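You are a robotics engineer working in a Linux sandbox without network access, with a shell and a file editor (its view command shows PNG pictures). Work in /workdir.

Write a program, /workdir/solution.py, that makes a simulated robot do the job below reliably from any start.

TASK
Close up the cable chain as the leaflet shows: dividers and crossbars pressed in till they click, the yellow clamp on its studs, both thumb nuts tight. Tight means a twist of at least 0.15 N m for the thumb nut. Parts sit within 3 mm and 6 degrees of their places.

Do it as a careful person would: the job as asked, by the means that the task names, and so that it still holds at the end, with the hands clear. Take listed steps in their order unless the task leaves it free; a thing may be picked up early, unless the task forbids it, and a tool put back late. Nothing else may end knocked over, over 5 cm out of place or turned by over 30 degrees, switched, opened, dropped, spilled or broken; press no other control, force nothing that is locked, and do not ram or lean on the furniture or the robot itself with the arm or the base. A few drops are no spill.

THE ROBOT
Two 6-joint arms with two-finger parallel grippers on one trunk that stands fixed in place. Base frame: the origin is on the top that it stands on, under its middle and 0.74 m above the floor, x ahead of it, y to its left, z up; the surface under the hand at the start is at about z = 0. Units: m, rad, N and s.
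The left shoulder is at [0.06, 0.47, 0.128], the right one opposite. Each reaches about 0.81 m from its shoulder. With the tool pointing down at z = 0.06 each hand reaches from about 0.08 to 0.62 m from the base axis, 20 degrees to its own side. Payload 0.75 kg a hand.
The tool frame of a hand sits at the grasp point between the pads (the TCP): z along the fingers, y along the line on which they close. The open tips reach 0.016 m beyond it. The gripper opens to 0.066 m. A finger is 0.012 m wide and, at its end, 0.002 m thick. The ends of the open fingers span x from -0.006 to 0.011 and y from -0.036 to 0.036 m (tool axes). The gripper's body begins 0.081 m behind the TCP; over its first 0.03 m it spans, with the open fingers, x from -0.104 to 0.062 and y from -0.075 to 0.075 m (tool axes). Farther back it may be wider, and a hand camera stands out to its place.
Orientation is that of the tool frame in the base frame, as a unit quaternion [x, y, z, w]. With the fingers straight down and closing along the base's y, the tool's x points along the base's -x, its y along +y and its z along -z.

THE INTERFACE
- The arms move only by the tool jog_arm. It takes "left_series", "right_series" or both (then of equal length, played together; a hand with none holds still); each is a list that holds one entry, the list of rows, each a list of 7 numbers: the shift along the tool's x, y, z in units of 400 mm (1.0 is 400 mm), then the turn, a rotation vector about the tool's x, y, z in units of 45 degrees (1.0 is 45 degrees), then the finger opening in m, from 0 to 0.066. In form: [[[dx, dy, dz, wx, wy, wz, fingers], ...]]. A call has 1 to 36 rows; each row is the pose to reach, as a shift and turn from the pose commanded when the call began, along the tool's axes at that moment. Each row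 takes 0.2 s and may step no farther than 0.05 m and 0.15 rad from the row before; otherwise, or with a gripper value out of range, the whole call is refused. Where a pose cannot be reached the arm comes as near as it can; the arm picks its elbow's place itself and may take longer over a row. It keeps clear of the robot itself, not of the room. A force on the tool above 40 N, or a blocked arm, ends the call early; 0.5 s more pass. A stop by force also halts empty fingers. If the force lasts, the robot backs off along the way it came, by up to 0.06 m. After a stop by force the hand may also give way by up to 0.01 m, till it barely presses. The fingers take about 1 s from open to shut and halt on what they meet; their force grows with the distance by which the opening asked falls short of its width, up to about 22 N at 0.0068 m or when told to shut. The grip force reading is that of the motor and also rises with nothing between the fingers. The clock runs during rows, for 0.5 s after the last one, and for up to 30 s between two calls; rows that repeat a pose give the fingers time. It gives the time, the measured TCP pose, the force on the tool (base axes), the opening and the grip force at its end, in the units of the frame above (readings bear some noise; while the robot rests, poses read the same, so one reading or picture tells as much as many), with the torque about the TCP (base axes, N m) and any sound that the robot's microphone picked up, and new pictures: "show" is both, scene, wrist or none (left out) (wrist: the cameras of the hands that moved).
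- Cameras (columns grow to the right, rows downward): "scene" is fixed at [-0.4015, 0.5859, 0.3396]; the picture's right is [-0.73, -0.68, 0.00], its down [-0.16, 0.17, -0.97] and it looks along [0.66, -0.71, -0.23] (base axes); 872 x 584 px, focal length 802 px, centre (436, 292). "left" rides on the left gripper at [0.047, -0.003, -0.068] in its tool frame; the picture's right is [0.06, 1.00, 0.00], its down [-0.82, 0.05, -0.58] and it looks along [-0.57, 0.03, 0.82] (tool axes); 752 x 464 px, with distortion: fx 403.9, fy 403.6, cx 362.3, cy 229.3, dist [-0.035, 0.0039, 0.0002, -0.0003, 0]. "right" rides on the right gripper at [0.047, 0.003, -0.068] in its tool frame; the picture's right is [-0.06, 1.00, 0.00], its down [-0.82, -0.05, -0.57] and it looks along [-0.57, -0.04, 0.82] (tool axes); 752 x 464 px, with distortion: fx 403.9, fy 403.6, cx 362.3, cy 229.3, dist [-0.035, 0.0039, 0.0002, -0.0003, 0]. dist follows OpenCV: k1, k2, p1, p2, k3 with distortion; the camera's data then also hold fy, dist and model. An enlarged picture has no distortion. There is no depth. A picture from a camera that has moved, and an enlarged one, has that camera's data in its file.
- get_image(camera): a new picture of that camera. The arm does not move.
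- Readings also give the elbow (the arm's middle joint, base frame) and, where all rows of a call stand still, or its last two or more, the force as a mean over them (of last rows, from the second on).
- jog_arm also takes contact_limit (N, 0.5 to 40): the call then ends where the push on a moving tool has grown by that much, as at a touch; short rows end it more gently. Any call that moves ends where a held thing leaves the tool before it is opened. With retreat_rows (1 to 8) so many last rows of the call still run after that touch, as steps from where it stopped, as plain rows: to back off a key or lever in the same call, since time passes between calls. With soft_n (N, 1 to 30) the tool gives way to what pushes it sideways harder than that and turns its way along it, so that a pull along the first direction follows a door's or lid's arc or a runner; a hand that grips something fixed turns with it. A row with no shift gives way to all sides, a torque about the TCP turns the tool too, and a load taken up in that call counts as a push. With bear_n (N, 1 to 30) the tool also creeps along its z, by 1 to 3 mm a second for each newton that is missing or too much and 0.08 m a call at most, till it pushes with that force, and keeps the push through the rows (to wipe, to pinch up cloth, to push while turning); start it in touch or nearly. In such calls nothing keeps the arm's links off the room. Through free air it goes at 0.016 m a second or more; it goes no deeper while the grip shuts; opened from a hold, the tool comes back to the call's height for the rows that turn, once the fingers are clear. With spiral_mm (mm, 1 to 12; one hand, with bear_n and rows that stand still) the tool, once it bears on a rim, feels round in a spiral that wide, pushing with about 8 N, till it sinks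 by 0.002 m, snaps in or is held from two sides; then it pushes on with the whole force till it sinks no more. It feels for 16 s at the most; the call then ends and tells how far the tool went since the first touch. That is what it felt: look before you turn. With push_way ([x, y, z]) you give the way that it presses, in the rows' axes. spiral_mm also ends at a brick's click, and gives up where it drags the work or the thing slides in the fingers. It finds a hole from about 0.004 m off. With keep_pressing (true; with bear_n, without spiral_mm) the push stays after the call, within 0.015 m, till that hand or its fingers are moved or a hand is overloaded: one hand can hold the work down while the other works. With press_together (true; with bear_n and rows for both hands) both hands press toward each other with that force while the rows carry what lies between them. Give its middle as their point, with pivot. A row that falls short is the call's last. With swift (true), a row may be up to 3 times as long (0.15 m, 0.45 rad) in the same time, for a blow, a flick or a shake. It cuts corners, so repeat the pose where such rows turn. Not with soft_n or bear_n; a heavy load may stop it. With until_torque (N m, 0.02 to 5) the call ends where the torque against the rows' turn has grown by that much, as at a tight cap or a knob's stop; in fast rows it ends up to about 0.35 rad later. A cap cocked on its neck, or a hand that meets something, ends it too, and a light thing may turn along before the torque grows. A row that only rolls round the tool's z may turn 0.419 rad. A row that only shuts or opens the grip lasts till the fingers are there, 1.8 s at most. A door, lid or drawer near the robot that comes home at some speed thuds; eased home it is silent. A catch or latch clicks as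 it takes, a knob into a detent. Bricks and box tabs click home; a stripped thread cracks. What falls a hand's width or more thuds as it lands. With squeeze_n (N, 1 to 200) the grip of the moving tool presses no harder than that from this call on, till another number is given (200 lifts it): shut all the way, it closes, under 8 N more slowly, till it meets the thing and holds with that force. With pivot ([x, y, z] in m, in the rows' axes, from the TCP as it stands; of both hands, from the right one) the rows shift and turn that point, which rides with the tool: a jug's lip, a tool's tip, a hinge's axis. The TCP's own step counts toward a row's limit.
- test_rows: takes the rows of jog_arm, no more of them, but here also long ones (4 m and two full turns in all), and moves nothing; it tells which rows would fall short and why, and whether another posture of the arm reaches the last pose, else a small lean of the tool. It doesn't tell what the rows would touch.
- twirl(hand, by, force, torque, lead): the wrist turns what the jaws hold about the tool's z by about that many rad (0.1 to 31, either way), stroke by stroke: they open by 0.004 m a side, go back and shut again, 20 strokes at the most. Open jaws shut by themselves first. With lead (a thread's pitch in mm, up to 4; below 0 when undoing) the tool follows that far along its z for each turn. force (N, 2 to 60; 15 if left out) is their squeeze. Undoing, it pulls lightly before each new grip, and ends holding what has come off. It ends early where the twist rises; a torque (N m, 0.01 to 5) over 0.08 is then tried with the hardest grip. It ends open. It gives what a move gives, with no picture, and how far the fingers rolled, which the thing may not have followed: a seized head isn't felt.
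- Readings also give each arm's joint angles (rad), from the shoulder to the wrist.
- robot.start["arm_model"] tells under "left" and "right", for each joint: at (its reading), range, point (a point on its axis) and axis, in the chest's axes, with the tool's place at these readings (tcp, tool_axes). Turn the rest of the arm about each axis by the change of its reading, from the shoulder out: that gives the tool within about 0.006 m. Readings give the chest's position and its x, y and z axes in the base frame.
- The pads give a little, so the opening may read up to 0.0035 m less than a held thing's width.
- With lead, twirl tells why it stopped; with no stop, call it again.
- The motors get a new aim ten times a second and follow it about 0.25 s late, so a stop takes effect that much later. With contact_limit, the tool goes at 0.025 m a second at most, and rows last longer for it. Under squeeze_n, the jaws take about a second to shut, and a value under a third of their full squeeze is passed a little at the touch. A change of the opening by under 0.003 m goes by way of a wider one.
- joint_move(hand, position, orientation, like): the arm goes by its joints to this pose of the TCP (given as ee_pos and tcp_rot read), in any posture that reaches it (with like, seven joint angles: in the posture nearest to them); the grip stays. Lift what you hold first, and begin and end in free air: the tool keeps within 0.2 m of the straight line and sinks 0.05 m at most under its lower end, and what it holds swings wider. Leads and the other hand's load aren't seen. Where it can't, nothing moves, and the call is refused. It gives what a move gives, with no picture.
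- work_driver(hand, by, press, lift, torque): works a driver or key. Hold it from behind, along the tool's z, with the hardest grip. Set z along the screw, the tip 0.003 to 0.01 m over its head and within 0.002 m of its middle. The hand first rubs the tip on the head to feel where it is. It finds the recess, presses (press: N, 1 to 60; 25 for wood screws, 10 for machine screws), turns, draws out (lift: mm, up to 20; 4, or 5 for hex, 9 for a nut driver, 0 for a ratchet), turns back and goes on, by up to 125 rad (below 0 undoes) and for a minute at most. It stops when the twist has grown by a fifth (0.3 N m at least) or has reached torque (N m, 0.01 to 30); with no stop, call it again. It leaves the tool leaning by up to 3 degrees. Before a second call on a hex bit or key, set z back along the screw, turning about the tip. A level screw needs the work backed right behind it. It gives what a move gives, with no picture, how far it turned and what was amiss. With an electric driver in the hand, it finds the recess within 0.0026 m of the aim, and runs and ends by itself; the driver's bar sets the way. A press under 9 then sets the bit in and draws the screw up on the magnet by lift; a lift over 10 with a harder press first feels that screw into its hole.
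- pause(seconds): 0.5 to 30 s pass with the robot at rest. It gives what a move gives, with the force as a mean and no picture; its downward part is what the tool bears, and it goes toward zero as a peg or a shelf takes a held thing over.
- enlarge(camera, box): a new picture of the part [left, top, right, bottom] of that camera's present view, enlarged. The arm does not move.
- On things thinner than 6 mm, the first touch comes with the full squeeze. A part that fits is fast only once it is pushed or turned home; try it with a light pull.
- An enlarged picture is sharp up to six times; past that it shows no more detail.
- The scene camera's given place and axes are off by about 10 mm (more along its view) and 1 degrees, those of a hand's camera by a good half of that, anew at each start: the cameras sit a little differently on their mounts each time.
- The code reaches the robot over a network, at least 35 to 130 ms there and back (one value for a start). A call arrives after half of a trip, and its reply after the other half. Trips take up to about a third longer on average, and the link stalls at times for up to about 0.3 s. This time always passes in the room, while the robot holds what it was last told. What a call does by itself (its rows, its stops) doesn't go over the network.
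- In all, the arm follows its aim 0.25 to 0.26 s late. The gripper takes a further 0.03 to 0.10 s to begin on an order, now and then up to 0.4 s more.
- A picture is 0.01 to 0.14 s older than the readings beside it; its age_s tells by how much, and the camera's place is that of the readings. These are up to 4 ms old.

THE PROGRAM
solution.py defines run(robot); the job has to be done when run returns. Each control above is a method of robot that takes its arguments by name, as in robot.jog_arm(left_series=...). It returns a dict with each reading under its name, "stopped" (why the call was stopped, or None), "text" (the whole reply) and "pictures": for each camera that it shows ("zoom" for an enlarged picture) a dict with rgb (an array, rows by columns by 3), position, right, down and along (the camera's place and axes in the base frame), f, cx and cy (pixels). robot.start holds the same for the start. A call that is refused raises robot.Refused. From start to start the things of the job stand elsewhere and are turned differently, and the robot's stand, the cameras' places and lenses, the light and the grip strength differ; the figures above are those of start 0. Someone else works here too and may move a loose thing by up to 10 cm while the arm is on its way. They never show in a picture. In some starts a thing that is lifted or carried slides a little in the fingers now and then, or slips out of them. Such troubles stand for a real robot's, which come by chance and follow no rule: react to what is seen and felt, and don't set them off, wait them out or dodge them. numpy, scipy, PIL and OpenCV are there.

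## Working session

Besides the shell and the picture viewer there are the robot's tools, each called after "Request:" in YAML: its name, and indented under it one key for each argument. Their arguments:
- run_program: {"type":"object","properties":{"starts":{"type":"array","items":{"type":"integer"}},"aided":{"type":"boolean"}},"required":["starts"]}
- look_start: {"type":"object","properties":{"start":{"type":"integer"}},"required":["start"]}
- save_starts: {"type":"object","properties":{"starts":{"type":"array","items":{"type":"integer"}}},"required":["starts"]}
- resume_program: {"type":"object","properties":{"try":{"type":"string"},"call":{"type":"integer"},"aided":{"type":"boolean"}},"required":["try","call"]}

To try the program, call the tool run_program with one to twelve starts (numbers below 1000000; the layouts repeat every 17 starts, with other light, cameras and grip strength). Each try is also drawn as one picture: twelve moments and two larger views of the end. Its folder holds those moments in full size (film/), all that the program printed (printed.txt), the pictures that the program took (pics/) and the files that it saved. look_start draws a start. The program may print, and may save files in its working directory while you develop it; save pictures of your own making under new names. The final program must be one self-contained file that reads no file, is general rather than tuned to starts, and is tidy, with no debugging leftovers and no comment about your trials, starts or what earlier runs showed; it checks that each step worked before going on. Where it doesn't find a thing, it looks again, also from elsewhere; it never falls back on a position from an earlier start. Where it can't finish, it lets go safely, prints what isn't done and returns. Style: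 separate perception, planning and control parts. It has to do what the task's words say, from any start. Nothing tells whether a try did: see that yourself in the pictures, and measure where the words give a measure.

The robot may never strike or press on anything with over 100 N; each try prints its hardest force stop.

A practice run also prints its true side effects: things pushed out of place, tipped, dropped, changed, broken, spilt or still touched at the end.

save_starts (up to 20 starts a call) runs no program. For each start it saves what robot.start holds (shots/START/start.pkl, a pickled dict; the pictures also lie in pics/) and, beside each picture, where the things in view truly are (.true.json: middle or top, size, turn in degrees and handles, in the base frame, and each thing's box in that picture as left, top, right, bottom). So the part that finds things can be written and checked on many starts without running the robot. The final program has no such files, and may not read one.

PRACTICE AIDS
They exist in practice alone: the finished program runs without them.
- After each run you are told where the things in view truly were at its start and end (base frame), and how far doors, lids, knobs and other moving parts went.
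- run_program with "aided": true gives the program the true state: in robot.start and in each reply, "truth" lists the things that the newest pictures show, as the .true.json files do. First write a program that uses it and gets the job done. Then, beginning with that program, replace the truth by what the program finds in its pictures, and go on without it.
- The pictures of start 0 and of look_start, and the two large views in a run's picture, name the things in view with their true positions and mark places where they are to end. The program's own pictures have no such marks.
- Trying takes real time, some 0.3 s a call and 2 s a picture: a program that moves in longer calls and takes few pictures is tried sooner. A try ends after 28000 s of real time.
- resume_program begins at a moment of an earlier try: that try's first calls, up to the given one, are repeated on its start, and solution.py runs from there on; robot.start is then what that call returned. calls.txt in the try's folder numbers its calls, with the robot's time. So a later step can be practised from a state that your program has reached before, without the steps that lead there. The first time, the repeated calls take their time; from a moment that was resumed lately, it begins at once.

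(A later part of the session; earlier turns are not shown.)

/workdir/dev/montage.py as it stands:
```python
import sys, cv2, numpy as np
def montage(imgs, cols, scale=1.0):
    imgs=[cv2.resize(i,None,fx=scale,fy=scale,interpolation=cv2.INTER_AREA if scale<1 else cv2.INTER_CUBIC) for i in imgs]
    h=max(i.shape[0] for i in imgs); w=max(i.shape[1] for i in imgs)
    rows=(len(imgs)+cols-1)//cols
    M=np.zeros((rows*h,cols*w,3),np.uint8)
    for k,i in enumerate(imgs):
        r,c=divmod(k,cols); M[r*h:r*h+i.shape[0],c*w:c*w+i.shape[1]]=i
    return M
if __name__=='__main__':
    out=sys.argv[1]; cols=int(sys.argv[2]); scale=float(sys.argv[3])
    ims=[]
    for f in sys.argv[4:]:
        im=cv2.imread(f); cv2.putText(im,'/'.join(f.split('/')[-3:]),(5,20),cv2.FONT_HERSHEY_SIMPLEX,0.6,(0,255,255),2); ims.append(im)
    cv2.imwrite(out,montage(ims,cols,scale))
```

```bash
cd /workdir/dev; cat src/j_job.py spy.py m1.py ev.py lg.py rp.py t19.py t26.py build.py ed.py
```

```text
# ======================================================================================
# The job
# ======================================================================================

# Fingertip places (mm), headings and leans of the left hand in the base frame, mirrored for the
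# right one: where it looks at the bench from, and where it waits.
OUTLOOKS = [(330, 270, 250, 90, 20), (380, 330, 250, -20, 15), (170, 100, 230, 0, 20),
            (310, 340, 250, -90, 20), (220, 230, 250, -135, 20), (340, 130, 190, -180, 15)]
PARKING = (300, 420, 220, -45, 0)
SEARCH_GRID = [(x * MM, y * MM, 0.0) for x in (90, 230, 370, 510) for y in range(-520, 521, 130)]
BEHIND_CHAIN = np.array([0.085, -0.08, 0.0])
SEARCH_STOPS = 40
TRIES = 8
CLICKING = (DIVIDERS, CROSSBARS)


class Job:
    """Surveys the bench and then fills the seats in the leaflet's order."""

    def __init__(self, robot):
        start = robot.start
        self.calibration = Calibration({
            side: Kinematics(start['arm_model'][side], start['chest position']) for side in SIDES})
        self.bench = Bench(self.calibration)
        self.arms = [Arm(robot, side, self.calibration) for side in SIDES]
        self.planner = Planner(self.bench, self.arms)
        self.workers = {arm: Worker(arm, self.bench, self.planner) for arm in self.arms}
        self.busy = None
        self.open_seats = {kind: list(seats) for kind, seats in SEATS.items()}

    def mirrored(self, arm, x, y, z, yaw, lean):
        side = 1 if arm.side == 'left' else -1
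        return inverse(self.calibration.station) @ downward(x * MM, side * y * MM, z * MM, side * yaw, lean)

    def park(self):
        if self.busy:
            self.busy.travel(self.mirrored(self.busy.arm, *PARKING))
            self.busy = None

    def use(self, arm):
        """The arm's worker, once the other arm is out of the way."""
        if self.busy is not self.workers[arm]:
            self.park()
            self.busy = self.workers[arm]
        return self.busy

    def tour(self, arm):
        """Look around with one hand until its camera and the station are known."""
        eye, views = self.workers[arm].eye, []
        for offset in ((0, 0, 0, 0, 0), (-30, -30, -20, 15, -10), (-50, 20, 10, -20, -5)):
            for outlook in OUTLOOKS:
                arm.move(self.mirrored(arm, *np.add(outlook, offset)))
                views.append(eye.shoot())
            arm.move(self.mirrored(arm, *PARKING))
            if eye.find_mount(views[-6::3]) and self.bench.find_station(views[-6:]):
                return views
        raise Mishap('the cable chain was not found')

    def survey(self):
        left, right = self.arms
        left.anchor()
        right.anchor()
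        right.move(self.mirrored(right, *PARKING))
        views = self.tour(left) + self.tour(right)
        self.bench.find_leaflet(views)
        self.bench.discover(views, SEATS)

    def search(self, kind):
        """Look for a missing part from place to place, beginning where it was lost."""
        near = self.bench.last_lost.get(kind, BEHIND_CHAIN) * (1, 1, 0)
        grid = carry(inverse(self.calibration.station), SEARCH_GRID)
        points = [near, *sorted(grid, key=lambda point: np.linalg.norm(point - near))][:SEARCH_STOPS]
        missing = self.bench.missing(kind)
        for yaw, point in itertools.product((180, 45), points):
            lookout = self.planner.lookout(point, yaw)
            if lookout:
                worker = self.use(lookout[0])
                worker.arm.opening = WIDE_OPEN
                worker.travel(lookout[1])
                self.bench.discover([worker.look()], [kind], (0.0, 0.024, 0.054))
                if self.bench.missing(kind) < missing:
                    return
        raise Mishap(f'a {kind.name} was not found')

    def fetch(self, plan_for, kind):
        """Take up a part as planned, planning anew as long as it is not where it was seen."""
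        for _ in range(6):
            plan = plan_for()
            if plan is None:
                raise Mishap(f'no {kind.name} can be taken')
            worker = self.use(plan.arm)
            if worker.approach(plan):
                worker.pick(plan)
                return worker, plan
        raise Mishap(f'the {kind.name} keeps moving')

    def candidates(self, kind):
        """The loose parts to choose from: one that lies in the chain has to be taken first."""
        parts = self.bench.of(kind)
        return [part for part in parts if abs(part.placed[0, 3]) < 0.06
                and -0.25 < part.placed[1, 3] < 0.2] or parts

    def deliver(self, kind, seat):
        """Bring a part to a seat, by way of the rack if need be. It is still held in the end."""
        while True:
            worker, plan = self.fetch(lambda: self.planner.delivery(self.candidates(kind), seat), kind)
            if plan.final:
                worker.insert(plan.goal)
                return worker
            worker.lay_down(plan.goal)

    def unclicked(self):
        """How many of the parts fitted have not been heard to click, or have come out since."""
        return (sum(part.kind in CLICKING for part in self.bench.fitted)
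                - sum(arm.clicks for arm in self.arms))

    def click_home(self, worker, part, seat):
        """Press on a part that sits over its seat until it clicks."""
        for along in (0.0, 0.7, -0.7):
            point = carry(seat, (0, along * part.kind.radius * (part.kind is CROSSBARS), part.kind.model.high[2]))
            yaw = heading(worker.arm.hand @ DOWN)
            touching = self.planner.touching(point, (yaw, yaw + 180), self.arms, [part])
            if touching:
                worker = self.use(touching[0])
                clicked = worker.press_on(touching[1])
                worker.inspect(part)
                self.confirm(part, seat)
                if clicked:
                    return
        raise Mishap(f'the {part.kind.name} does not click')

    @staticmethod
    def confirm(part, seat, distance=2.5 * MM):
        if not part.kind.alike(part.placed, seat, distance, 5):
            raise Mishap(f'the {part.kind.name} is not in its place')

    def fit_part(self, kind, seat):
        """Put one part in its seat and make it fast."""
        if self.bench.missing(kind) and (kind in self.bench.last_lost or not self.bench.of(kind)):
            self.search(kind)
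        worker = self.deliver(kind, seat)
        if kind is DIVIDERS and self.unclicked() >= 0:
            worker.press()
        part = worker.release(seat if kind is CLAMPS or self.unclicked() < 0 else None)
        if kind is NUTS:
            worker.rise(0.02)
            arm, start, stroke = self.planner.strokes(seat[:3, 3] + (0, 0, 0.5 * MM))
            worker = self.use(arm)
            worker.screw(start, stroke)
            part.placed = seat
        worker.inspect(part)
        if kind in CLICKING and self.unclicked() >= 0:
            self.confirm(part, seat, 4 * MM)
            self.click_home(worker, part, seat)
        self.confirm(part, seat)
        part.placed = seat
        self.bench.loose.remove(part)
        self.bench.fitted.append(part)

    def recover(self):
        """After a mishap: put down what is still held, open the fingers and lift the hand."""
        worker = self.busy
        if worker is None:
            return
        arm, part = worker.arm, worker.load
        if part and worker.feels(part.kind):
            try:
                for spot in self.planner.spots(part.kind):
                    goal = self.planner.putting(arm, worker.grip, part.kind, spot)[1]
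                    if goal is not None:
                        return worker.lay_down(goal)
            except Mishap as mishap:
                print(mishap)
        if worker.load:
            self.bench.last_lost[part.kind] = arm.fingertips
            worker.load = None
        arm.anchor()
        arm.grip(min(max(arm.opening, arm.gap + 2 * RELEASE_MARGIN), WIDE_OPEN))
        if arm.fingertips[2] < TRAVEL_HEIGHT - 5 * MM:
            worker.rise(TRAVEL_HEIGHT - arm.fingertips[2])

    def fill(self, kind, seat):
        """Fill one seat, trying again after mishaps. Tells whether that succeeded."""
        for _ in range(TRIES):
            try:
                self.fit_part(kind, seat)
                return True
            except Mishap as mishap:
                print(mishap)
            try:
                self.recover()
            except Mishap as mishap:
                print(mishap)
        return False

    def work(self):
        self.survey()
        for kind, seats in self.open_seats.items():
            seats[:] = [seat for seat in seats if not self.fill(kind, seat)]
            if seats:
                break

    def report(self):
        undone = [f'{len(seats)} {kind.name}(s)' for kind, seats in self.open_seats.items() if seats]
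        print('Not fitted: ' + ', '.join(undone) + '.' if undone else 'The cable chain is closed up.')


def run(robot):
    job = Job(robot)
    try:
        job.work()
        job.park()
    except Mishap as mishap:
        print(mishap)
    job.report()
import pickle, time, traceback
np.set_printoptions(precision=1,suppress=True,linewidth=220)
def tw(t): v=twist_of(t); return np.r_[v[:3]*1000,np.degrees(v[3:])]
def extra(r):
    return ' | '.join(l for l in r['text'].split('\n') if not l.startswith(('left_','right_','stopped','chest','time_s','left joints','right joints')))
TRACE=open('trace.txt','w'); SPY=None; LIMIT=1300
def say(*a):
    print('[%d %.0fs p%d]'%(len(SPY.log),SPY.last['time_s'],SPY.pics),*a,file=TRACE,flush=True)
class Spy:
    def __init__(s,r):
        global SPY; SPY=s; s._r=r; s.start=r.start; s.Refused=r.Refused; s.log=[]; s.last=r.start; s.pics=0
    def __getattr__(s,name):
        def call(**kw):
            if s.last['time_s']>LIMIT: raise TimeoutError
            r=getattr(s._r,name)(**kw); s.last=r if 'time_s' in r else s.last; s.pics+=len(r.get('pictures',{}))
            s.log.append((name,kw,{**{k:v for k,v in r.items() if k!='pictures'},'shown':list(r.get('pictures',{}))}))
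            if name!='get_image' and (r['stopped'] or 'heard' in r['text'] or 'reach' in r['text']): say('   !',(r['stopped'] or '')[:90],extra(r)[:160] if not r['stopped'] else r.get('heard'))
            return r
        return call
    def save(s): pickle.dump(s.log,open('log.pkl','wb'))
def hook(cls,name,after=None,before=None):
    f=getattr(cls,name)
    def g(self,*a,**k):
        if before: before(self,*a,**k)
        r=f(self,*a,**k)
        if after: after(self,r,*a,**k)
        return r
    setattr(cls,name,g)
KINDS=list(SEATS); SNAPS=[]; JOB=None
def state(job):
    c=job.calibration; b=job.bench; P=lambda L:[(KINDS.index(p.kind),p.placed,p.failed_holds) for p in L]
    return dict(cal=(c.state.copy(),c.doubt.copy(),c.first_guess,dict(c.last_joints)),loose=P(b.loose),fitted=P(b.fitted),leaflet=b.leaflet,
        arms=[dict(opening=a.opening,neutral=a.neutral.copy(),command=a.command,joints=a.joints,gap=a.gap,clicks=a.clicks) for a in job.arms],
        workers=[(w.eye.mount,w.load and KINDS.index(w.load.kind),w.grip) for w in job.workers.values()],busy=job.busy and job.arms.index(job.busy.arm),
        call=len(SPY.log),pic=SPY.pics)
def restore(job,st):
    c=job.calibration; b=job.bench; c.state,c.doubt,c.first_guess,c.last_joints=pickle.loads(pickle.dumps(st['cal']))
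    def P(L):
        out=[]
        for k,pl,f in L: out.append(Part(KINDS[k],pl)); out[-1].failed_holds=list(f)
        return out
    b.loose,b.fitted,b.leaflet=P(st['loose']),P(st['fitted']),st['leaflet']
    for a,d in zip(job.arms,st['arms']): a.__dict__.update(pickle.loads(pickle.dumps(d)))
    for w,(m,l,g) in zip(job.workers.values(),st['workers']): w.eye.mount,w.grip=m,g; w.load=None if l is None else Part(KINDS[l],np.eye(4))
    job.busy=None if st['busy'] is None else job.workers[job.arms[st['busy']]]
    for k,seats in job.open_seats.items(): seats[:]=[s for s in seats if not any(p.kind is k and np.allclose(p.placed[:3,3],s[:3,3],atol=.004) for p in b.fitted)]
def keep(job): global JOB; JOB=job
hook(Job,'__init__',lambda j,r,*a: keep(j))
hook(Eye,'shoot',lambda e,r: SNAPS.append(dict(state(JOB),side=e.arm.side,tag='pic')))
def _fit_part(j,kind,seat): SNAPS.append(dict(state(j),tag='part')); say('=====',kind.name,seat[:3,3]*1000)
hook(Job,'fit_part',before=_fit_part)
hook(Job,'survey',lambda j,r: say('survey',tw(j.calibration.station),[j.bench.missing(k) for k in KINDS],'leaflet',None if j.bench.leaflet is None else tw(j.bench.leaflet),*['\n    %s %s'%(p.kind.name,tw(p.placed)) for p in j.bench.loose if p.kind is not DIVIDERS]))
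def _learn(b,view,fit):
    if fit.count: say('    sight %.2f %d'%(fit.support,fit.count),tw(inverse(fit.placed)@view.hand)[:3]-tw(view.hand)[:3])
hook(Bench,'_learn',before=_learn)
hook(Bench,'fit',lambda b,r,view,part,*a,**k: b.calibration.last_joints and JOB.busy and say('    fit',part.kind.name,*(('%.2f %d'%(r.support,r.count),'at',r.placed[:3,3]*1000,'change',tw(inverse(part.placed)@r.placed)) if r else ('NONE at',part.placed[:3,3]*1000))))
hook(Worker,'approach',before=lambda w,p: say(' approach',w.arm.side,'cost %.1f margin %.0f final %s'%(p.cost,p.margin*1000,p.final),'part',p.part.placed[:3,3]*1000,'yaw %.0f>%.0f lean %.0f'%(heading(p.grasp@DOWN),heading(p.goal@inverse(p.grip)@DOWN),np.degrees(np.arcsin((p.goal@inverse(p.grip))[2,0])))))
hook(Worker,'pick',lambda w,r,p: say(' picked gap %.1f'%(w.arm.gap*1000),tw(w.grip@inverse(p.grip))))
GOAL=None
def _ins(w,goal): global GOAL; GOAL=goal
hook(Worker,'insert',before=_ins); hook(Worker,'lay_down',before=_ins)
def _rel(a):
    w=JOB.workers[a]
    return ('load',np.r_[(a.hand@w.grip-GOAL)[:3,3]*1000,np.degrees(rotvec_of(a.hand@w.grip@inverse(GOAL)))]) if w.load and GOAL is not None else ('tips',a.fingertips*1000)
N0=0
def _aim0(a,*x,**k): global N0; N0=len(SPY.log)
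hook(Arm,'aim',lambda a,r,held,goal,radius,**k: say('    aim %d calls'%(len(SPY.log)-N0),a.landing(held,goal,radius)[0]*1000),_aim0)
hook(Arm,'sink',lambda a,r,depth,force=0: say('    sink %.1f %dN'%(depth*1000,force),*_rel(a),'F',np.array(a.reply[a.side+'_wrist_force'])))
hook(Arm,'roll',lambda a,r,angle,**k: angle>0 and say('    roll',r,'j %.2f twist %.2f gap %.1f'%(a.joints[5],a.twist,a.gap*1000),carry(a.hand,(0,0,.016))*1000))
hook(Worker,'tighten',lambda w,r: say('  tighten',r,'twist %.2f'%w.arm.twist))
for _n in ('release','lay_down','press_on','inspect','screw'): hook(Worker,_n,before=lambda w,*a,_n=_n: say(' ',_n))
hook(Job,'recover',before=lambda j: say(' RECOVER')); hook(Job,'search',before=lambda j,k: say(' SEARCH',k.name,j.bench.last_lost.get(k,BEHIND_CHAIN)*1000))
_mi=Mishap.__init__
def _mishap(s,*a): _mi(s,*a); say(' MISHAP',*a)
Mishap.__init__=_mishap
_run=run
def run(robot):
    robot=Spy(robot); t=time.process_time()
    try: (globals().get('go') or _run)(robot)
    except Exception as e: say(traceback.format_exc()); print('CRASH',repr(e))
    finally:
        robot.save(); pickle.dump(SNAPS,open('snaps.pkl','wb')); print('calls',len(robot.log),'pics',robot.pics,'cpu %.0f'%(time.process_time()-t))
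TRIES=3
SEARCH_STOPS=6
import glob,sys,re
for d in sorted(glob.glob('/workdir/runs/'+sys.argv[1]+'*/')):
    L=open(d+'trace.txt').read().split('\n'); n=int(d[:-1].split('start')[-1]); cur=''; out=[]; ts=[]
    for l in L:
        if '=====' in l:
            k=l.split('===== ')[1][:3]
            if k!=cur[:3]: ts.append(k+'@'+l.split()[1])
            cur=k+l.split('[')[-1][:-1].replace(' ','')
        if re.search('MISHAP|SEARCH|pop|thud|crack|left the tool|force on|reach|Error|blocked',l): out.append('    '+cur[:14]+' '+re.sub(' +',' ',l)[:150])
        if 'survey' in l: ts.append('missing'+l.split('] [')[1].split(']')[0] if '] [' in l else '')
    print(d.split('/')[-2],'L%d'%(n%17),*ts,'end',[l for l in L if l.startswith('[')][-1].split()[1],open(d+'printed.txt').read().strip().split('\n')[-2][:60]); 
    for o in out[:int(sys.argv[2]) if len(sys.argv)>2 else 8]: print(o)
import pickle,sys,glob,numpy as np
np.set_printoptions(precision=1,suppress=True,linewidth=200)
L=pickle.load(open(glob.glob('/workdir/runs/'+sys.argv[1]+'*')[0]+'/log.pkl','rb'))
for k in range(int(sys.argv[2]),int(sys.argv[3])+1):
    n,kw,r=L[k-1]
    if n!='jog_arm': print(k,n); continue
    h='left' if 'left_series' in kw else 'right'; rows=np.array(kw[h+'_series'][0])*[400,400,400,45,45,45,1000]
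    print(k,h[0],len(rows),rows[-1],'pos',np.array(r[h+'_ee_pos'])*1000,'F',r[h+'_wrist_force'],'gap',r[h+'_finger_gap'],'q',np.round(r[h+'_joint angles'],2).tolist(),r['stopped'] or '',[l for l in r['text'].split('\n') if not l.startswith(('left','right','chest','time'))])
from lay import *
KINDS=list(SEATS)
class FR: pass
_src=open(D+'/spy.py').read(); exec(_src[_src.index('def restore'):_src.index('def keep')])
class Run:
    def __init__(s,name):
        s.dir=glob.glob('/workdir/runs/'+name+'*')[0]; s.n=int(s.dir.split('start')[-1])
        s.snaps=[x for x in pickle.load(open(s.dir+'/snaps.pkl','rb')) if x['tag']=='pic']
        fs=sorted(glob.glob(s.dir+'/pics/*.png')); s.files=fs[len(fs)-len(s.snaps):]
        R=FR(); R.start=pickle.load(open(f'/workdir/shots/{s.n%17}/start.pkl','rb')); s.job=Job(R)
    def view(s,p):
        """state just after picture p (1-based) was taken, and its view"""
        st=s.snaps[p-1]; restore(s.job,st); w=s.job.workers[s.job.arms[SIDES.index(st['side'])]]
        return w,View(w.eye,load(s.files[p-1]))
def crop(view,model,placed,known,size=170,scale=4,draw=True):
    g=view.ground; c=view.picture.project(carry(g@placed,np.zeros(3)))
    im=overlay(view.picture,[(model,g@placed)]+view.before_camera(known),g,which=(0,) if draw else (),scale=scale)
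    x0=int(np.clip(c[0]-size/2,0,752-size)); y0=int(np.clip(c[1]-size/2,0,464-size))
    return im[y0*scale:(y0+size)*scale,x0*scale:(x0+size)*scale]
from rp import *
R=Run(sys.argv[1]); ims=[]
for p in map(int,sys.argv[2:]):
    w,v=R.view(p); B=R.job.bench; B.sight(v,[(w.load.kind.model,v.hand@w.grip)] if w.load else [])
    if w.load: part=Part(w.load.kind,v.hand@w.grip)
    else: part=min(B.loose,key=lambda q:np.linalg.norm(q.placed[:3,3]-carry(v.hand,FINGERTIP)))
    f=B.fit(v,part); P=f.placed if f else part.placed
    ims+=[crop(v,part.kind.model,P,B.known([part]),230,2,d) for d in (True,)]
cv2.imwrite('/tmp/m.png',montage(ims,4))
from rp import *
R=Run(sys.argv[1]); ims=[]
allp=[x for x in pickle.load(open(R.dir+'/snaps.pkl','rb')) if x['tag']=='part'][0]
for p in map(int,sys.argv[2:]):
    w,v=R.view(p)
    if p<=12: restore(R.job,allp)
    T=Tones(v,R.job.bench.known())
    im=np.zeros(T.seen.shape,np.uint8)
    for tone,c in (('table',(0,90,0)),('grey',(255,255,255)),('dark',(255,0,0)),('yellow',(0,255,255)),('orange',(0,120,255))): im[has_tone(T.seen,tone)]=c
    im[~T.clear]//=3
    ims+=[v.picture.rgb[::2,::2,::-1].astype(np.uint8).copy(),im]; globals()['T%d'%p]=T
cv2.imwrite('/tmp/m.png',montage(ims,4))
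import glob,sys,os
D=os.path.dirname(os.path.abspath(__file__))
text=''.join(open(f).read() for f in sorted(glob.glob(D+'/src/*.py')))
for f in sys.argv[1:]: text+='\n\n'+open(D+'/'+f).read()
open(D+'/../solution.py','w').write(text.rstrip()+'\n')
compile(text,'solution.py','exec'); print('built',len(text.splitlines()))
def sub(f,*pairs):
    f='/workdir/dev/src/'+f; s=open(f).read()
    for a,b in zip(pairs[::2],pairs[1::2]):
        assert s.count(a)==1,(f,a,s.count(a)); s=s.replace(a,b)
    open(f,'w').write(s)
```

```bash
cd /workdir/dev; python3 ev.py 035 7; cat lay.py lib.py; ls /workdir/runs/035_start161 /workdir/start0
```

```text
035_start154 L1 missing0, 0, 0, 0 div@65s cro@245s cla@481s thu@510s end 882s The cable chain is closed up.
    cro0.-30.50. [230 338s p58] MISHAP the crossbar is not in its place
    cro0.-30.50. [243 352s p61] ! heard: pop
    cro0.-90.50. [275 390s p69] MISHAP the crossbar is not in its place
    cro0.-90.50. [287 407s p71] ! heard: pop
035_start155 L2 missing0, 0, 0, 0 div@63s cro@230s cla@439s thu@465s end 905s The cable chain is closed up.
    cro0.-150.50. [281 407s p71] MISHAP missed the crossbar
035_start156 L3 missing0, 0, 0, 0 div@64s cro@233s end 665s Not fitted: 2 crossbar(s), 1 clamp(s), 2 thumb nut(s).
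    cro0.-90.50. [235 351s p62] MISHAP a crossbar is not where it was
    cro0.-90.50. [238 355s p62] SEARCH crossbar [-148.6 0.7 16.4]
    cro0.-90.50. [266 416s p74] MISHAP a crossbar was not found
    cro0.-90.50. [268 419s p74] SEARCH crossbar [-148.6 0.7 16.4]
    cro0.-90.50. [296 478s p86] MISHAP a crossbar was not found
    cro0.-150.50. [298 480s p86] SEARCH crossbar [-148.6 0.7 16.4]
    cro0.-150.50. [326 541s p98] MISHAP a crossbar was not found
035_start158 L5 missing0, 0, 0, 0 div@63s cro@230s end 707s Not fitted: 2 crossbar(s), 1 clamp(s), 2 thumb nut(s).
    cro0.90.50. [158 236s p43] MISHAP a crossbar is not where it was
    cro0.90.50. [161 239s p43] SEARCH crossbar [ 78.7 267.2 4.9]
    cro0.30.50. [206 320s p57] ! stopped in row 1 (left hand): the held thing left the tool; the commanded pose is now the None
    cro0.30.50. [206 320s p57] MISHAP left arm stopped: stopped in row 1 (left hand): the held thing left the tool; the commanded pose is now the measured one
    cro0.30.50. [209 323s p57] SEARCH crossbar [-196.2 255.5 26.4]
    cro0.-30.50. [241 371s p65] ! stopped in row 9 (left hand): the held thing left the tool; the commanded pose is now the None
    cro0.-30.50. [241 371s p65] MISHAP left arm stopped: stopped in row 9 (left hand): the held thing left the tool; the commanded pose is now the measured one
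035_start160 L7 missing0, 0, 0, 0 div@64s cro@230s end 557s Not fitted: 1 crossbar(s), 1 clamp(s), 2 thumb nut(s).
    cro0.-150.50. [284 406s p72] MISHAP a crossbar is not where it was
    cro0.-150.50. [287 410s p72] SEARCH crossbar [-148.4 42.5 24.7]
    cro0.-150.50. [317 482s p84] MISHAP a crossbar was not found
    cro0.-150.50. [319 484s p84] SEARCH crossbar [-148.4 42.5 24.7]
    cro0.-150.50. [349 557s p96] MISHAP a crossbar was not found
035_start161 L8 missing0, 0, 0, 0 div@66s cro@241s cla@369s thu@401s end 522s Not fitted: 2 thumb nut(s).
    thu-58.-215.42 [309 441s p78] ! stopped in row 5 (right hand): the arm was blocked (hand on something outside); the comman None
    thu-58.-215.42 [310 443s p78] ! stopped in row 4 (right hand): the arm was blocked (hand on something outside); the comman None
    thu-58.-215.42 [310 443s p78] MISHAP right arm stopped: stopped in row 4 (right hand): the arm was blocked (hand on something outside); the commanded pose is now the
    thu-58.-215.42 [312 445s p78] ! right hand out of reach, approached as far as the arm can: row 1 (row 1: the arm can't take that pose from this posture; short by 0.0
    thu-58.-215.42 [313 446s p78] MISHAP right arm fell short of its goal
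    thu-58.-215.42 [322 456s p80] ! stopped in row 3 (right hand): the held thing left the tool; the commanded pose is now the None
    thu-58.-215.42 [322 456s p80] MISHAP right arm stopped: stopped in row 3 (right hand): the held thing left the tool; the commanded pose is now the measured one
035_start162 L9 missing0, 0, 0, 0 div@63s cro@241s cla@408s thu@432s end 750s Not fitted: 1 thumb nut(s).
    thu-58.-215.42 [357 510s p82] ! stopped in row 7 (right hand): the force on the tool passed its limit at 58 N (the reading None
    thu58.-215.42. [512 720s p88] ! stopped in row 3 (right hand): the force on the tool passed its limit at 40 N (the reading None
    thu58.-215.42. [512 720s p88] MISHAP right arm stopped: stopped in row 3 (right hand): the force on the tool passed its limit at 40 N (the readings are from after th
    thu58.-215.42. [524 734s p90] ! stopped in row 4 (right hand): the held thing left the tool; the commanded pose is now the None
    thu58.-215.42. [524 734s p90] MISHAP right arm stopped: stopped in row 4 (right hand): the held thing left the tool; the commanded pose is now the measured one
    thu58.-215.42. [527 737s p90] SEARCH thumb nut [ 53.9 -213.1 88.6]
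    thu58.-215.42. [538 750s p93] ! stopped in row 4 (right hand): the held thing left the tool; the commanded pose is now the None
035_start163 L10 missing0, 0, 0, 0 div@63s cro@220s end 1037s Not fitted: 4 crossbar(s), 1 clamp(s), 2 thumb nut(s).
    cro0.30.50. [195 278s p51] ! heard: pop
    cro0.30.50. [196 278s p52] MISHAP the crossbar is not in its place
    cro0.30.50. [209 291s p55] MISHAP missed the crossbar
    cro0.30.50. [215 304s p56] MISHAP a crossbar is not where it was
    cro0.-30.50. [217 306s p56] SEARCH crossbar [-7.8 28.8 43.9]
    cro0.-30.50. [248 388s p68] MISHAP a crossbar was not found
    cro0.-30.50. [250 390s p68] SEARCH crossbar [-7.8 28.8 43.9]
035_start165 L12 missing0, 0, 0, 0 div@62s cro@227s cla@385s thu@413s end 897s The cable chain is closed up.
035_start166 L13 missing0, 0, 0, 0 div@67s cro@241s end 564s Not fitted: 1 crossbar(s), 1 clamp(s), 2 thumb nut(s).
    cro0.-150.50. [272 409s p72] MISHAP a crossbar is not where it was
    cro0.-150.50. [275 413s p72] SEARCH crossbar [-148.2 -2.1 24.1]
    cro0.-150.50. [305 488s p84] MISHAP a crossbar was not found
    cro0.-150.50. [307 490s p84] SEARCH crossbar [-148.2 -2.1 24.1]
    cro0.-150.50. [337 564s p96] MISHAP a crossbar was not found
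035_start167 L14 missing0, 0, 0, 0 div@62s cro@236s end 1305s CRASH TimeoutError()
    cro0.30.50. [209 296s p53] ! stopped in row 4 (left hand): the force on the tool passed its limit at 40 N (the readings pop
    cro0.30.50. [209 296s p53] MISHAP left arm stopped: stopped in row 4 (left hand): the force on the tool passed its limit at 40 N (the readings are from after the 
    cro0.30.50. [215 306s p54] MISHAP a crossbar is not where it was
    cro0.30.50. [217 310s p54] SEARCH crossbar [ 0. 30. 50.]
    cro0.30.50. [250 412s p66] MISHAP a crossbar was not found
    cro0.-30.50. [252 414s p66] SEARCH crossbar [ 0. 30. 50.]
    cro0.-30.50. [286 520s p78] MISHAP a crossbar was not found
035_start169 L16 missing0, 0, 0, 0 div@65s cro@247s end 389s Not fitted: 1 crossbar(s), 1 clamp(s), 2 thumb nut(s).
    cro0.-150.50. [267 373s p67] ! left hand out of reach, approached as far as the arm can: row 1 (row 1: the arm would meet the robot's body; short by 0.009 m and 0.0
    cro0.-150.50. [268 374s p67] MISHAP left arm fell short of its goal
    cro0.-150.50. [276 385s p69] ! left hand out of reach, approached as far as the arm can: row 1 (row 1: the arm would meet the robot's body; short by 0.004 m and 0.0
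    cro0.-150.50. [277 386s p69] MISHAP left arm fell short of its goal
    cro0.-150.50. [280 389s p69] MISHAP no crossbar can be taken
from lib import *
KN={'hose clamp':CLAMPS,'hose divider':DIVIDERS,'crossbar':CROSSBARS,'thumb nut':NUTS}
def alltruth(n):
    T={}
    for f in glob.glob(f'/workdir/shots/{n}/pics/*.true.json'):
        for t in json.load(open(f))['things']: T[t['name'],tuple(t['centre'])]=t
    return list(T.values())
def layout(n):
    truth=alltruth(n%17)
    d=np.array([t['centre'] for t in truth if 'divider' in t['name']]); W=shift(d[0,0]+.15,d[:,1].mean())
    return W,truth
if __name__=='__main__':
  for n in range(17):
    W,truth=layout(n); s='%d (%d,%d) '%(n,*(W[:2,3]*1000).round())
    for x in truth:
        if 'divider' in x['name']: continue
        P=inverse(W)@shift(*x['centre'])@turn(z=x['yaw'])
        if 'leaf' in x['name']: P=P@turn(z=90)@shift(x=-.0965)
        s+=' %s(%d,%d,%d|%d%s)'%({'hose clamp':'C','crossbar':'B','thumb nut':'N'}.get(x['name'],'L'),*(P[:3,3]*1000).round(),round(heading(P)),'' if not x['tilt'] else ' t%d'%x['tilt'])
    print(s)
import glob, json, pickle, os, sys, time
D=os.path.dirname(os.path.abspath(__file__))
for f in sorted(glob.glob(D+'/src/*.py')):
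    exec(compile(open(f).read(),f,'exec'))
exec(open(D+'/geo.py').read())
from montage import montage
np.set_printoptions(precision=2,suppress=True,linewidth=220)
def load(f):
    d=json.load(open(f.replace('.png','.json'))); d['rgb']=cv2.imread(f)[:,:,::-1]; p=Picture(d); p.name=f; return p
def overlay(pic,things,ground,which=(0,),scale=2,reach=3):
    im=cv2.resize(np.clip(pic.rgb[:,:,::-1],0,255).astype(np.uint8),None,fx=scale,fy=scale,interpolation=cv2.INTER_CUBIC)
    for w in which:
        o=Outline(pic,things,ground,w,spacing=4)
        if not len(o.points): continue
        px=pic.project(carry(things[w][1],o.points)); fo,we,_=o.match(pic,things[w][1],reach); fo=np.where(we>0,np.abs(fo),9).min(1); we=we.max(1)
        for p,e,wt in zip(px,fo,we):
            pass; c=(0,0,255) if wt==0 else (0,255,0) if e<1 else (0,255,255)
            cv2.circle(im,tuple(int(round(x*16)) for x in (p+0.5)*scale-0.5),int(16*max(1,scale*0.6)),c,-1,cv2.LINE_AA,4)
    return im
def render(pic,things,ground,step=2):
    u,v=np.meshgrid(np.arange(0,pic.width,step),np.arange(0,pic.height,step))
    h=Hits(pic.rays(np.stack([u,v],-1).reshape(-1,2)),things,ground)
    return (np.exp(h.expected())-12).reshape(u.shape+(3,))[:,:,::-1].clip(0,255).astype(np.uint8)
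def tw(t): v=twist_of(t); return np.r_[v[:3]*1000,np.degrees(v[3:])]
/workdir/runs/035_start161:
calls.txt
film
film.png
log.pkl
pics
printed.txt
snaps.pkl
solution.py
trace.txt

/workdir/start0:
pics
```

```bash
cd /workdir/dev; python3 lay.py; grep -n -A45 'thumb nut \[-58' ../runs/035_start161/trace.txt | head -70 | cut -c1-190; python3 lg.py 035_start161 305 313 | cut -c1-330
```

```text
0 (355,-25)  C(-101,-416,9|-126) B(-219,254,4|34) B(-139,332,12|2) B(-95,255,9|-2 t5) B(-3,333,12|-1) B(75,267,9|2 t6) N(98,-15,8|101) N(56,-240,9|-167) L(145,11,133|3)
1 (355,25)  C(-256,-307,9|-81) B(-216,312,4|14) B(-107,333,12|0) B(-55,327,12|1) B(112,283,4|-27) B(37,330,12|-2) N(27,-323,8|81) N(-85,-294,8|-156) L(107,-69,133|0)
2 (305,-25)  C(-203,-256,9|-128) B(-220,287,4|25) B(-107,333,12|0) B(-55,327,12|1) B(-3,333,12|-1) B(119,361,4|1) N(3,-345,8|-35) N(-92,-99,8|-129) L(125,-3,133|2)
3 (405,25)  C(-17,-401,9|-56) B(-230,294,4|-36) B(-107,333,12|0) B(-65,330,12|2) B(-3,333,12|-1) B(136,287,4|9) N(-243,-102,8|117) L(106,-46,133|-2)
4 (355,25)  C(72,-84,9|0) B(-229,318,4|11) B(-96,331,12|0) B(-49,331,12|-2) B(-3,333,12|-1) B(121,315,4|-10) N(-63,-318,8|-153) N(-237,-64,8|-16) L(139,-49,133|0)
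5 (405,-25)  C(-173,-224,9|117) B(-188,238,4|27) B(-102,327,12|0) B(-55,327,12|1) B(-1,331,12|3) B(79,266,9|1 t7) N(-289,50,8|146) N(-308,-213,8|-167) L(113,-63,133|-6)
6 (405,25)  C(-167,-273,9|5) B(-239,316,4|33) B(-116,332,12|3) B(-55,327,12|1) B(-3,329,12|-2) B(125,298,4|-17) N(-109,38,8|-90) N(-91,-152,8|20) L(97,-11,133|6)
7 (355,-25)  C(-185,-318,9|172) B(-270,313,4|6) B(-189,277,10|-22 t7) B(-55,327,12|1) B(-6,327,12|-2) B(150,332,4|-8) N(54,-342,8|-16) N(-150,-195,8|9)
8 (405,125)  C(-285,-306,9|62) B(-253,194,4|23) B(-176,267,9|-10 t6) B(-56,329,12|2) B(113,232,4|0) B(93,368,4|22) N(82,-35,8|-88) N(14,-362,8|-150) L(142,-25,133|0)
9 (405,75)  C(-175,-263,9|-16) B(-255,230,4|15) B(-168,268,10|-4 t6) B(-55,327,12|1) B(-15,327,12|1) B(108,284,4|-13) N(-8,-305,8|-55) N(-2,-423,8|15) L(104,-113,133|6)
10 (305,-75)  C(-90,-262,9|-164) B(-244,324,4|-12) B(-107,333,12|0) B(-48,329,12|2) B(-4,331,12|-4) B(175,297,4|-4) N(75,-16,8|-8) N(30,-310,8|-176) L(140,9,133|-1)
11 (405,-25)  C(78,-381,9|159) B(-253,316,4|-37) B(-107,333,12|0) B(-45,333,12|1) B(-3,333,12|-1) B(145,339,4|7) N(-74,-300,8|-158) N(-75,-381,8|131) L(134,-29,133|2)
12 (305,25)  C(-86,-418,9|39) B(-263,230,4|2) B(-122,328,12|-2) B(-55,330,12|0) B(-3,333,12|-1) B(169,299,4|-11) N(135,-433,8|-75) N(-234,-71,8|128) L(106,-127,133|-5)
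13 (355,25)  C(-1,-346,9|-51) B(-180,253,8|22 t23) B(-107,333,12|0) B(-69,329,12|0) B(-3,333,12|-1) B(175,194,4|-4) N(-94,-281,8|166) N(-283,-112,8|166) L(139,-98,133|1)
14 (405,-75)  C(-270,-190,9|-175) B(-187,248,4|27) B(-107,333,12|0) B(-55,327,12|1) B(-3,333,12|-1) B(134,278,4|14) N(-31,-389,8|135) N(-227,-49,8|106)
15 (405,25)  C(-195,-283,9|-75) B(-161,256,9|10 t5) B(-107,333,12|0) B(-55,327,12|1) B(-3,333,12|-1) B(171,291,4|-12) N(-86,-29,8|50) N(51,-381,8|102) L(119,-7,133|-1)
16 (305,75)  C(141,-374,9|-160) B(-233,243,4|24) B(-107,333,12|0) B(-63,328,12|1) B(-3,333,12|-1) B(118,292,4|-13) N(65,-310,8|99) N(89,-102,8|-125) L(149,-68,133|1)
305 r 2 [-2.2  2.5 13.3 -0.9 -1.1  0.  31.9] pos [346.9 -96.6  56.9] F [0.4, -1.1, 8.7] gap 0.0316 q [0.9, 0.49, 0.0, 1.44, 0.04, 1.22, -2.49]  []
306 r 1 [0. 0. 0. 0. 0. 0. 0.] pos [346.6 -96.1  56.9] F [0.0, -1.3, 7.6] gap 0.0224 q [0.9, 0.49, 0.0, 1.44, 0.04, 1.22, -2.49]  []
307 r 16 [  0.1   0.2  -0.   -0.1  -0.  -90.    0. ] pos [349.2 -96.4  56.1] F [-0.1, 0.0, -3.9] gap 0.0224 q [0.9, 0.5, 0.0, 1.44, 0.03, 1.22, 1.45] stopped in row 16 (right hand): the torque grew by the amount asked; the commanded pose is now the measured one ['stopped in row 16 (right hand): the torque grew by the amount aske
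308 r 1 [ 0.   0.   0.   0.   0.   0.  31.9] pos [347.6 -99.5  56.4] F [-1.8, -3.3, 8.7] gap 0.0302 q [0.9, 0.5, 0.0, 1.44, 0.03, 1.24, 1.43]  []
309 r 10 [  0.3  -0.   -0.    0.1   0.  135.1  31.9] pos [355.8 -98.7  56. ] F [-4.9, 1.9, 3.2] gap 0.0327 q [0.88, 0.5, 0.0, 1.44, 0.03, 1.21, 0.54] stopped in row 5 (right hand): the arm was blocked (hand on something outside); the commanded pose is now the measured one ['stops so far: 1', 'stopped in row 5 (right hand): the a
310 r 31 [   5.6    9.4  -18.8    0.3   -1.1 -175.    31.9] pos [355.5 -98.7  56. ] F [-1.9, 2.5, 5.0] gap 0.0324 q [0.88, 0.5, 0.0, 1.44, 0.04, 1.21, 0.55] stopped in row 4 (right hand): the arm was blocked (hand on something outside); the commanded pose is now the measured one ['stops so far: 2', 'stopped in row 4 (right hand)
311 joint_move
312 r 1 [ 0.   0.   0.   0.   0.   0.  40.7] pos [ 355.  -102.8   56.3] F [-3.5, -6.0, 4.7] gap 0.0402 q [0.88, 0.5, 0.0, 1.44, 0.04, 1.23, 0.62]  ['stops so far: 2']
313 joint_move
```

View /workdir/runs/035_start161/film.png

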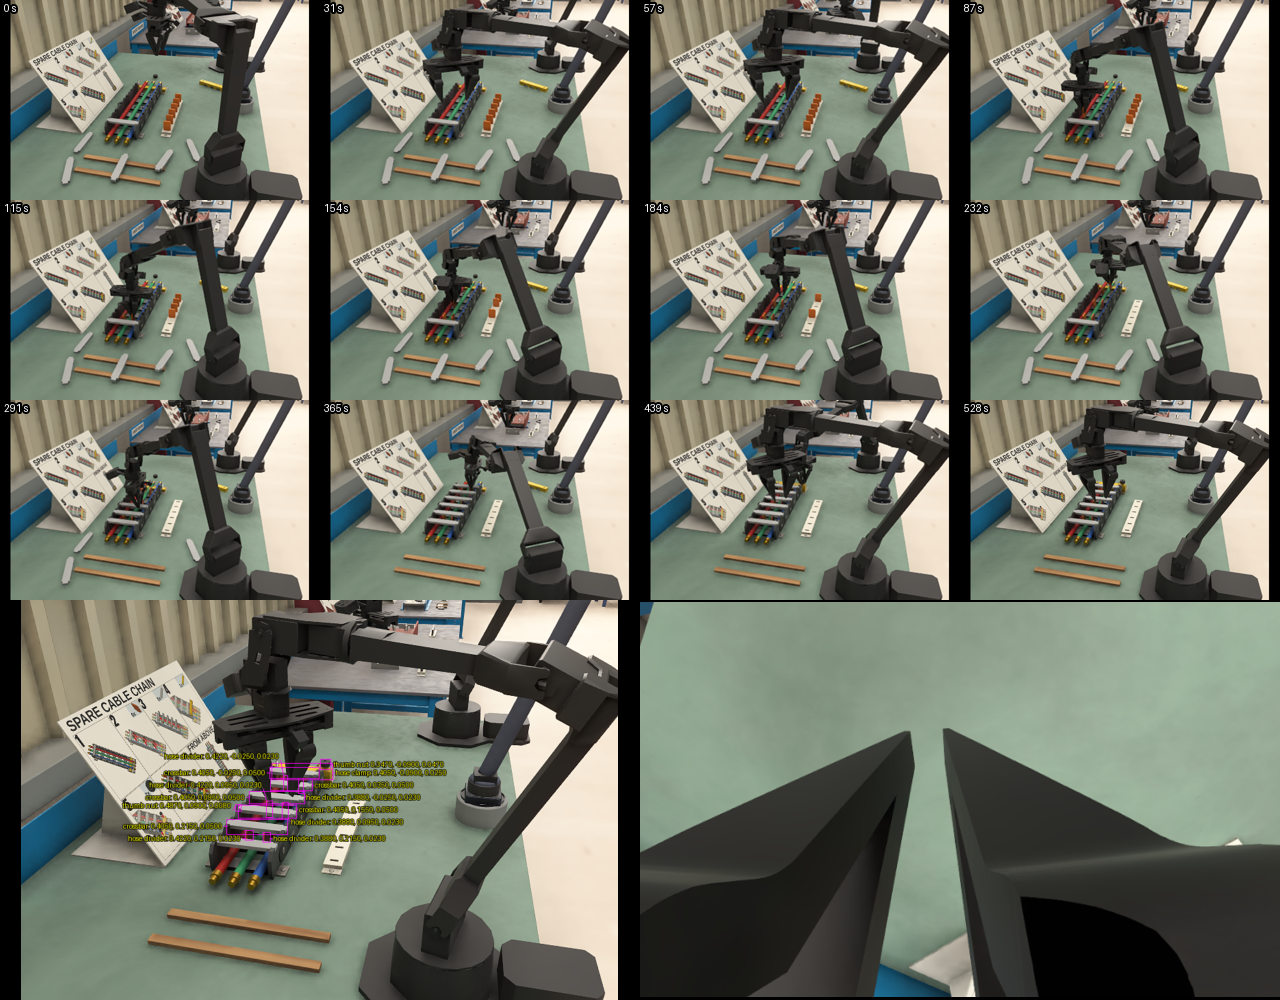

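```bash
cd /workdir/dev; grep -n -A62 -m1 '===== thumb' ../runs/035_start161/trace.txt | cut -d- -f2- | cut -c1-170; python3 lg.py 035_start162 352 360 | cut -c1-250;  python3 lg.py 035_start162 508 513 | cut -c1-250
```

```text
58. -215.   42.]
[281 401s p73]  approach right cost 0.2 margin 6 final True part [  17.  -362.4    8.2] yaw 180>75 lean 0
[283 404s p74]     sight 0.45 96 [-1.9  1.8 -2.2]
[283 404s p74]     sight 0.45 96 [-2.1  1.6 -2.4]
[283 404s p74]     fit thumb nut 0.99 135 at [  16.  -362.4    7.8] change [-1.  -0.  -0.3 -0.1  0.3  0.9]
[285 406s p75]     sight 0.46 16 [-1.3 -0.4  0.8]
[285 406s p75]     sight 0.49 17 [-0.9 -1.5  2. ]
[285 406s p75]     fit thumb nut 0.92 189 at [  16.4 -362.3    7.6] change [ 0.4  0.1 -0.2 -0.1 -0.1 -0. ]
[289 411s p75]  picked gap 22.7 [ 1.8 -0.  -3.4 -0.   0.2 -0. ]
[291 416s p76]     sight 0.73 445 [-0.2 -1.1 -0.7]
[291 416s p76]     fit thumb nut 0.89 178 at [ -57.8 -216.8   77.8] change [ -0.3   0.6   0.3  -0.3  -0.1 -14.9]
[293 417s p77]     sight 0.55 215 [ 0.1 -0.   0.1]
[293 417s p77]     fit thumb nut 0.96 199 at [ -58.6 -214.7   57.1] change [ 0.  -0.  -0.1 -0.1  0.  -0.1]
[294 419s p77]     aim 1 calls [-0.3  0.4 -0. ]
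[295 420s p77]     sink 4.5 0N load [ 0.  -0.2  6.3 -1.1  0.6 -0.2] F [ 0.3 -1.5 -2. ]
[296 421s p77]     sink 0.0 2N load [ 0.1 -0.2  6.2 -1.1  0.6 -0.2] F [-2.4 -2.5 11.6]
[296 421s p77]   release
[297 422s p77]     sink 0.0 1N tips [ -58.  -215.7   42.6] F [-1.  -2.8 10.9]
[299 424s p77]   screw
[301 430s p78]     sight 0.74 305 [-1.   0.9 -0.1]
[304 433s p78]     aim 1 calls [-0.2 -0.2  0. ]
[305 434s p78]     sink -0.8 0N tips [ -56.2 -214.9   39.9] F [ 0.4 -1.1  8.7]
[307 439s p78]    ! stopped in row 16 (right hand): the torque grew by the amount asked; the commanded pose is None
[307 439s p78]     roll False j 1.45 twist 0.01 gap 22.4 [ -58.  -215.    39.2]
[309 441s p78]    ! stopped in row 5 (right hand): the arm was blocked (hand on something outside); the comman None
[310 443s p78]    ! stopped in row 4 (right hand): the arm was blocked (hand on something outside); the comman None
[310 443s p78]  MISHAP right arm stopped: stopped in row 4 (right hand): the arm was blocked (hand on something outside); the commanded pose is now the measured one
[310 443s p78]  RECOVER
[312 445s p78]    !  right hand out of reach, approached as far as the arm can: row 1 (row 1: the arm can't take that pose from this posture; short by 0.0 m and 0.07 rad)
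[313 446s p78]  MISHAP right arm fell short of its goal
[313 446s p78] ===== thumb nut [ -58. -215.   42.]
[313 446s p78]  approach right cost 0.0 margin 6 final True part [ -57.9 -215.2   48.2] yaw 15>75 lean 0
[315 448s p79]     sight 0.75 357 [0.1 0.3 0.6]
[315 448s p79]     fit thumb nut 0.92 104 at [ -57.9 -215.    47.4] change [ 0.2  0.1 -0.8  0.1 -1.2  3.2]
[317 450s p80]     sight 0.75 379 [-0.1  0.   0.1]
[317 450s p80]     fit thumb nut 0.85 168 at [ -58.  -215.    47.6] change [-0.1  0.1  0.3 -0.  -0.   0.7]
[321 455s p80]  picked gap 22.1 [-0.1 -0.  -3.7 -0.  -0.5 -0. ]
[322 456s p80]    ! stopped in row 3 (right hand): the held thing left the tool; the commanded pose is now the None
[322 456s p80]  MISHAP right arm stopped: stopped in row 3 (right hand): the held thing left the tool; the commanded pose is now the measured one
[322 456s p80]  RECOVER
[324 459s p80] ===== thumb nut [ -58. -215.   42.]
[324 459s p80]  SEARCH thumb nut [ -62.6 -214.2   95. ]
[326 465s p81]     sight 0.79 337 [-0.1  0.4 -0.4]
[326 465s p81]     fit thumb nut NONE at [ -57.5 -215.     8. ]
[326 465s p81]     fit thumb nut 0.93 86 at [ -58. -215.   46.] change [-0.5  0.  14.   0.4 -0.6  3.2]
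[326 465s p81]     fit thumb nut 0.93 90 at [ -58.2 -215.1   47.6] change [ -0.7  -0.1 -14.4  -0.6   1.    3.1]
[326 465s p81]  approach right cost 0.0 margin 6 final True part [ -58. -215.   46.] yaw -177>75 lean 0
[328 468s p82]     sight 0.83 376 [0.5 0.1 0.5]
[328 468s p82]     fit thumb nut 0.96 126 at [ -58.1 -215.    47.3] change [-0.1 -0.   1.3 -0.4  0.8  0.2]
[330 469s p83]     sight 0.74 270 [ 0.1 -0.3  0.4]
[330 469s p83]     fit thumb nut 0.87 178 at [ -58.  -215.    47.5] change [ 0.1 -0.1  0.2 -0.2  0.   0.2]
[334 474s p83]  picked gap 22.7 [ 1.4 -0.  -4.5 -0.   0.4 -0. ]
[335 475s p83]    ! stopped in row 2 (right hand): the force on the tool passed its limit at 40 N (the reading None
[335 475s p83]  MISHAP right arm stopped: stopped in row 2 (right hand): the force on the tool passed its limit at 40 N (the readings are from after the stop); the comman
[335 475s p83]  RECOVER
[335 475s p83]   lay_down
[336 477s p83]    ! stopped in row 4 (right hand): the held thing left the tool; the commanded pose is now the None
[336 477s p83]  MISHAP right arm stopped: stopped in row 4 (right hand): the held thing left the tool; the commanded pose is now the measured one
[338 479s p83] ===== thumb nut [  58. -215.   42.]
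[338 479s p83]  SEARCH thumb nut [ -61.2 -213.8   97.3]
[340 481s p84]     sight 0.79 366 [-0.3  0.2 -0.4]
[340 481s p84]     fit thumb nut NONE at [ -60.  -212.5    8. ]
[340 481s p84]     fit thumb nut 0.95 89 at [ -57.9 -214.9   46.1] change [-0.4  0.1 14.1  0.6 -0.1 -9.3]
352 r 1 [ 0.   0.   0.   0.   0.   0.  31.9] pos [ 343.9 -133.7   57.5] F [2.6, 3.2, 1.2] gap 0.0322 q [0.86, 0.36, 0.0, 1.65, 0.03, 1.09, -1.55]  []
353 r 2 [  0.    0.   -0.   -0.    0.  -41.2  31.9] pos [ 343.6 -134.4   56.5] F [2.8, 2.8, 1.0] gap 0.0322 q [0.86, 0.36, 0.0, 1.66, 0.03, 1.09, -2.25]  []
354 r 1 [0. 0. 0. 0. 0. 0. 0.] pos [ 343.6 -134.8   56.4] F [-4.0, -4.5, -0.2] gap 0.0227 q [0.86, 0.36, 0.0, 1.66, 0.03, 1.09, -2.26]  []
355 r 16 [  0.1   0.1  -0.   -0.1   0.  -90.    0. ] pos [ 344.7 -135.4   55.7] F [-0.2, -1.3, -0.1] gap 0.0227 q [0.86, 0.37, 0.0, 1.66, 0.02, 1.09, 2.44]  []
356 r 1 [ 0.   0.   0.   0.   0.   0.  31.9] pos [ 343.7 -135.    55.6] F [1.3, 1.3, 0.6] gap 0.0318 q [0.86, 0.37, 0.0, 1.66, 0.03, 1.09, 2.45]  []
357 r 12 [ 0.1 -0.1 -0.   0.1 -0.  90.9 31.9] pos [ 362.4 -134.3   57.2] F [-2.4, -2.5, 0.5] gap 0.0388 q [0.84, 0.38, 0.0, 1.64, 0.0, 1.05, 0.55] stopped in row 7 (right hand): the force on the tool passed its limit at 58 N (the readings are from af
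358 r 28 [  18.3    7.2  -18.4   -2.1   -0.1 -161.7   31.9] pos [ 345.8 -132.5   64.1] F [3.9, 3.9, -3.2] gap 0.0318 q [0.86, 0.35, 0.0, 1.65, 0.02, 1.08, -2.23]  ['stops so far: 1, the hardest at 58 N']
359 r 2 [ 2.8 -0.8  5.6 -0.3 -0.3  1.9 31.9] pos [ 346.7 -132.9   64.6] F [-2.3, -2.9, -2.6] gap 0.0318 q [0.86, 0.35, 0.0, 1.65, 0.02, 1.08, -2.21]  ['stops so far: 1, the hardest at 58 N']
360 r 2 [-1.  -0.2 -0.5 -0.2  0.1  1.1 31.9] pos [ 346.9 -133.    64.9] F [-0.5, -1.3, -1.4] gap 0.0318 q [0.86, 0.35, 0.0, 1.65, 0.02, 1.08, -2.18]  ['stops so far: 1, the hardest at 58 N']
508 r 1 [0. 0. 0. 0. 0. 0. 0.] pos [ 461.  -136.    56.3] F [-4.6, -3.1, 2.9] gap 0.0227 q [0.69, 0.64, 0.0, 1.19, 0.02, 1.28, -2.96]  ['stops so far: 1, the hardest at 58 N']
509 r 7 [  0.1  -0.1  -0.    0.1  -0.  120.    0. ] pos [ 461.7 -135.2   56.3] F [4.5, 2.8, 7.2] gap 0.0227 q [0.69, 0.64, 0.0, 1.2, 0.03, 1.27, -0.88]  ['stops so far: 1, the hardest at 58 N']
510 r 1 [ 0.   0.   0.   0.   0.   0.  31.9] pos [ 461.5 -135.4   56.1] F [-2.3, -1.7, -0.1] gap 0.0318 q [0.69, 0.64, 0.0, 1.2, 0.03, 1.27, -0.88]  ['stops so far: 1, the hardest at 58 N']
511 r 6 [   0.1    0.1   -0.    -0.1    0.  -119.3   31.9] pos [ 471.  -133.4   55.6] F [15.2, 12.1, -10.4] gap 0.0325 q [0.68, 0.64, 0.0, 1.19, 0.02, 1.24, -2.91]  ['stops so far: 1, the hardest at 58 N']
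512 r 3 [ -0.7  -2.3 -24.4   0.6   2.   -1.   31.9] pos [ 471.1 -133.2   55.8] F [0.0, 0.5, -1.0] gap 0.0318 q [0.68, 0.64, 0.0, 1.19, 0.02, 1.24, -2.92] stopped in row 3 (right hand): the force on the tool passed its limit at 40 N (the readings are 
513 joint_move
```

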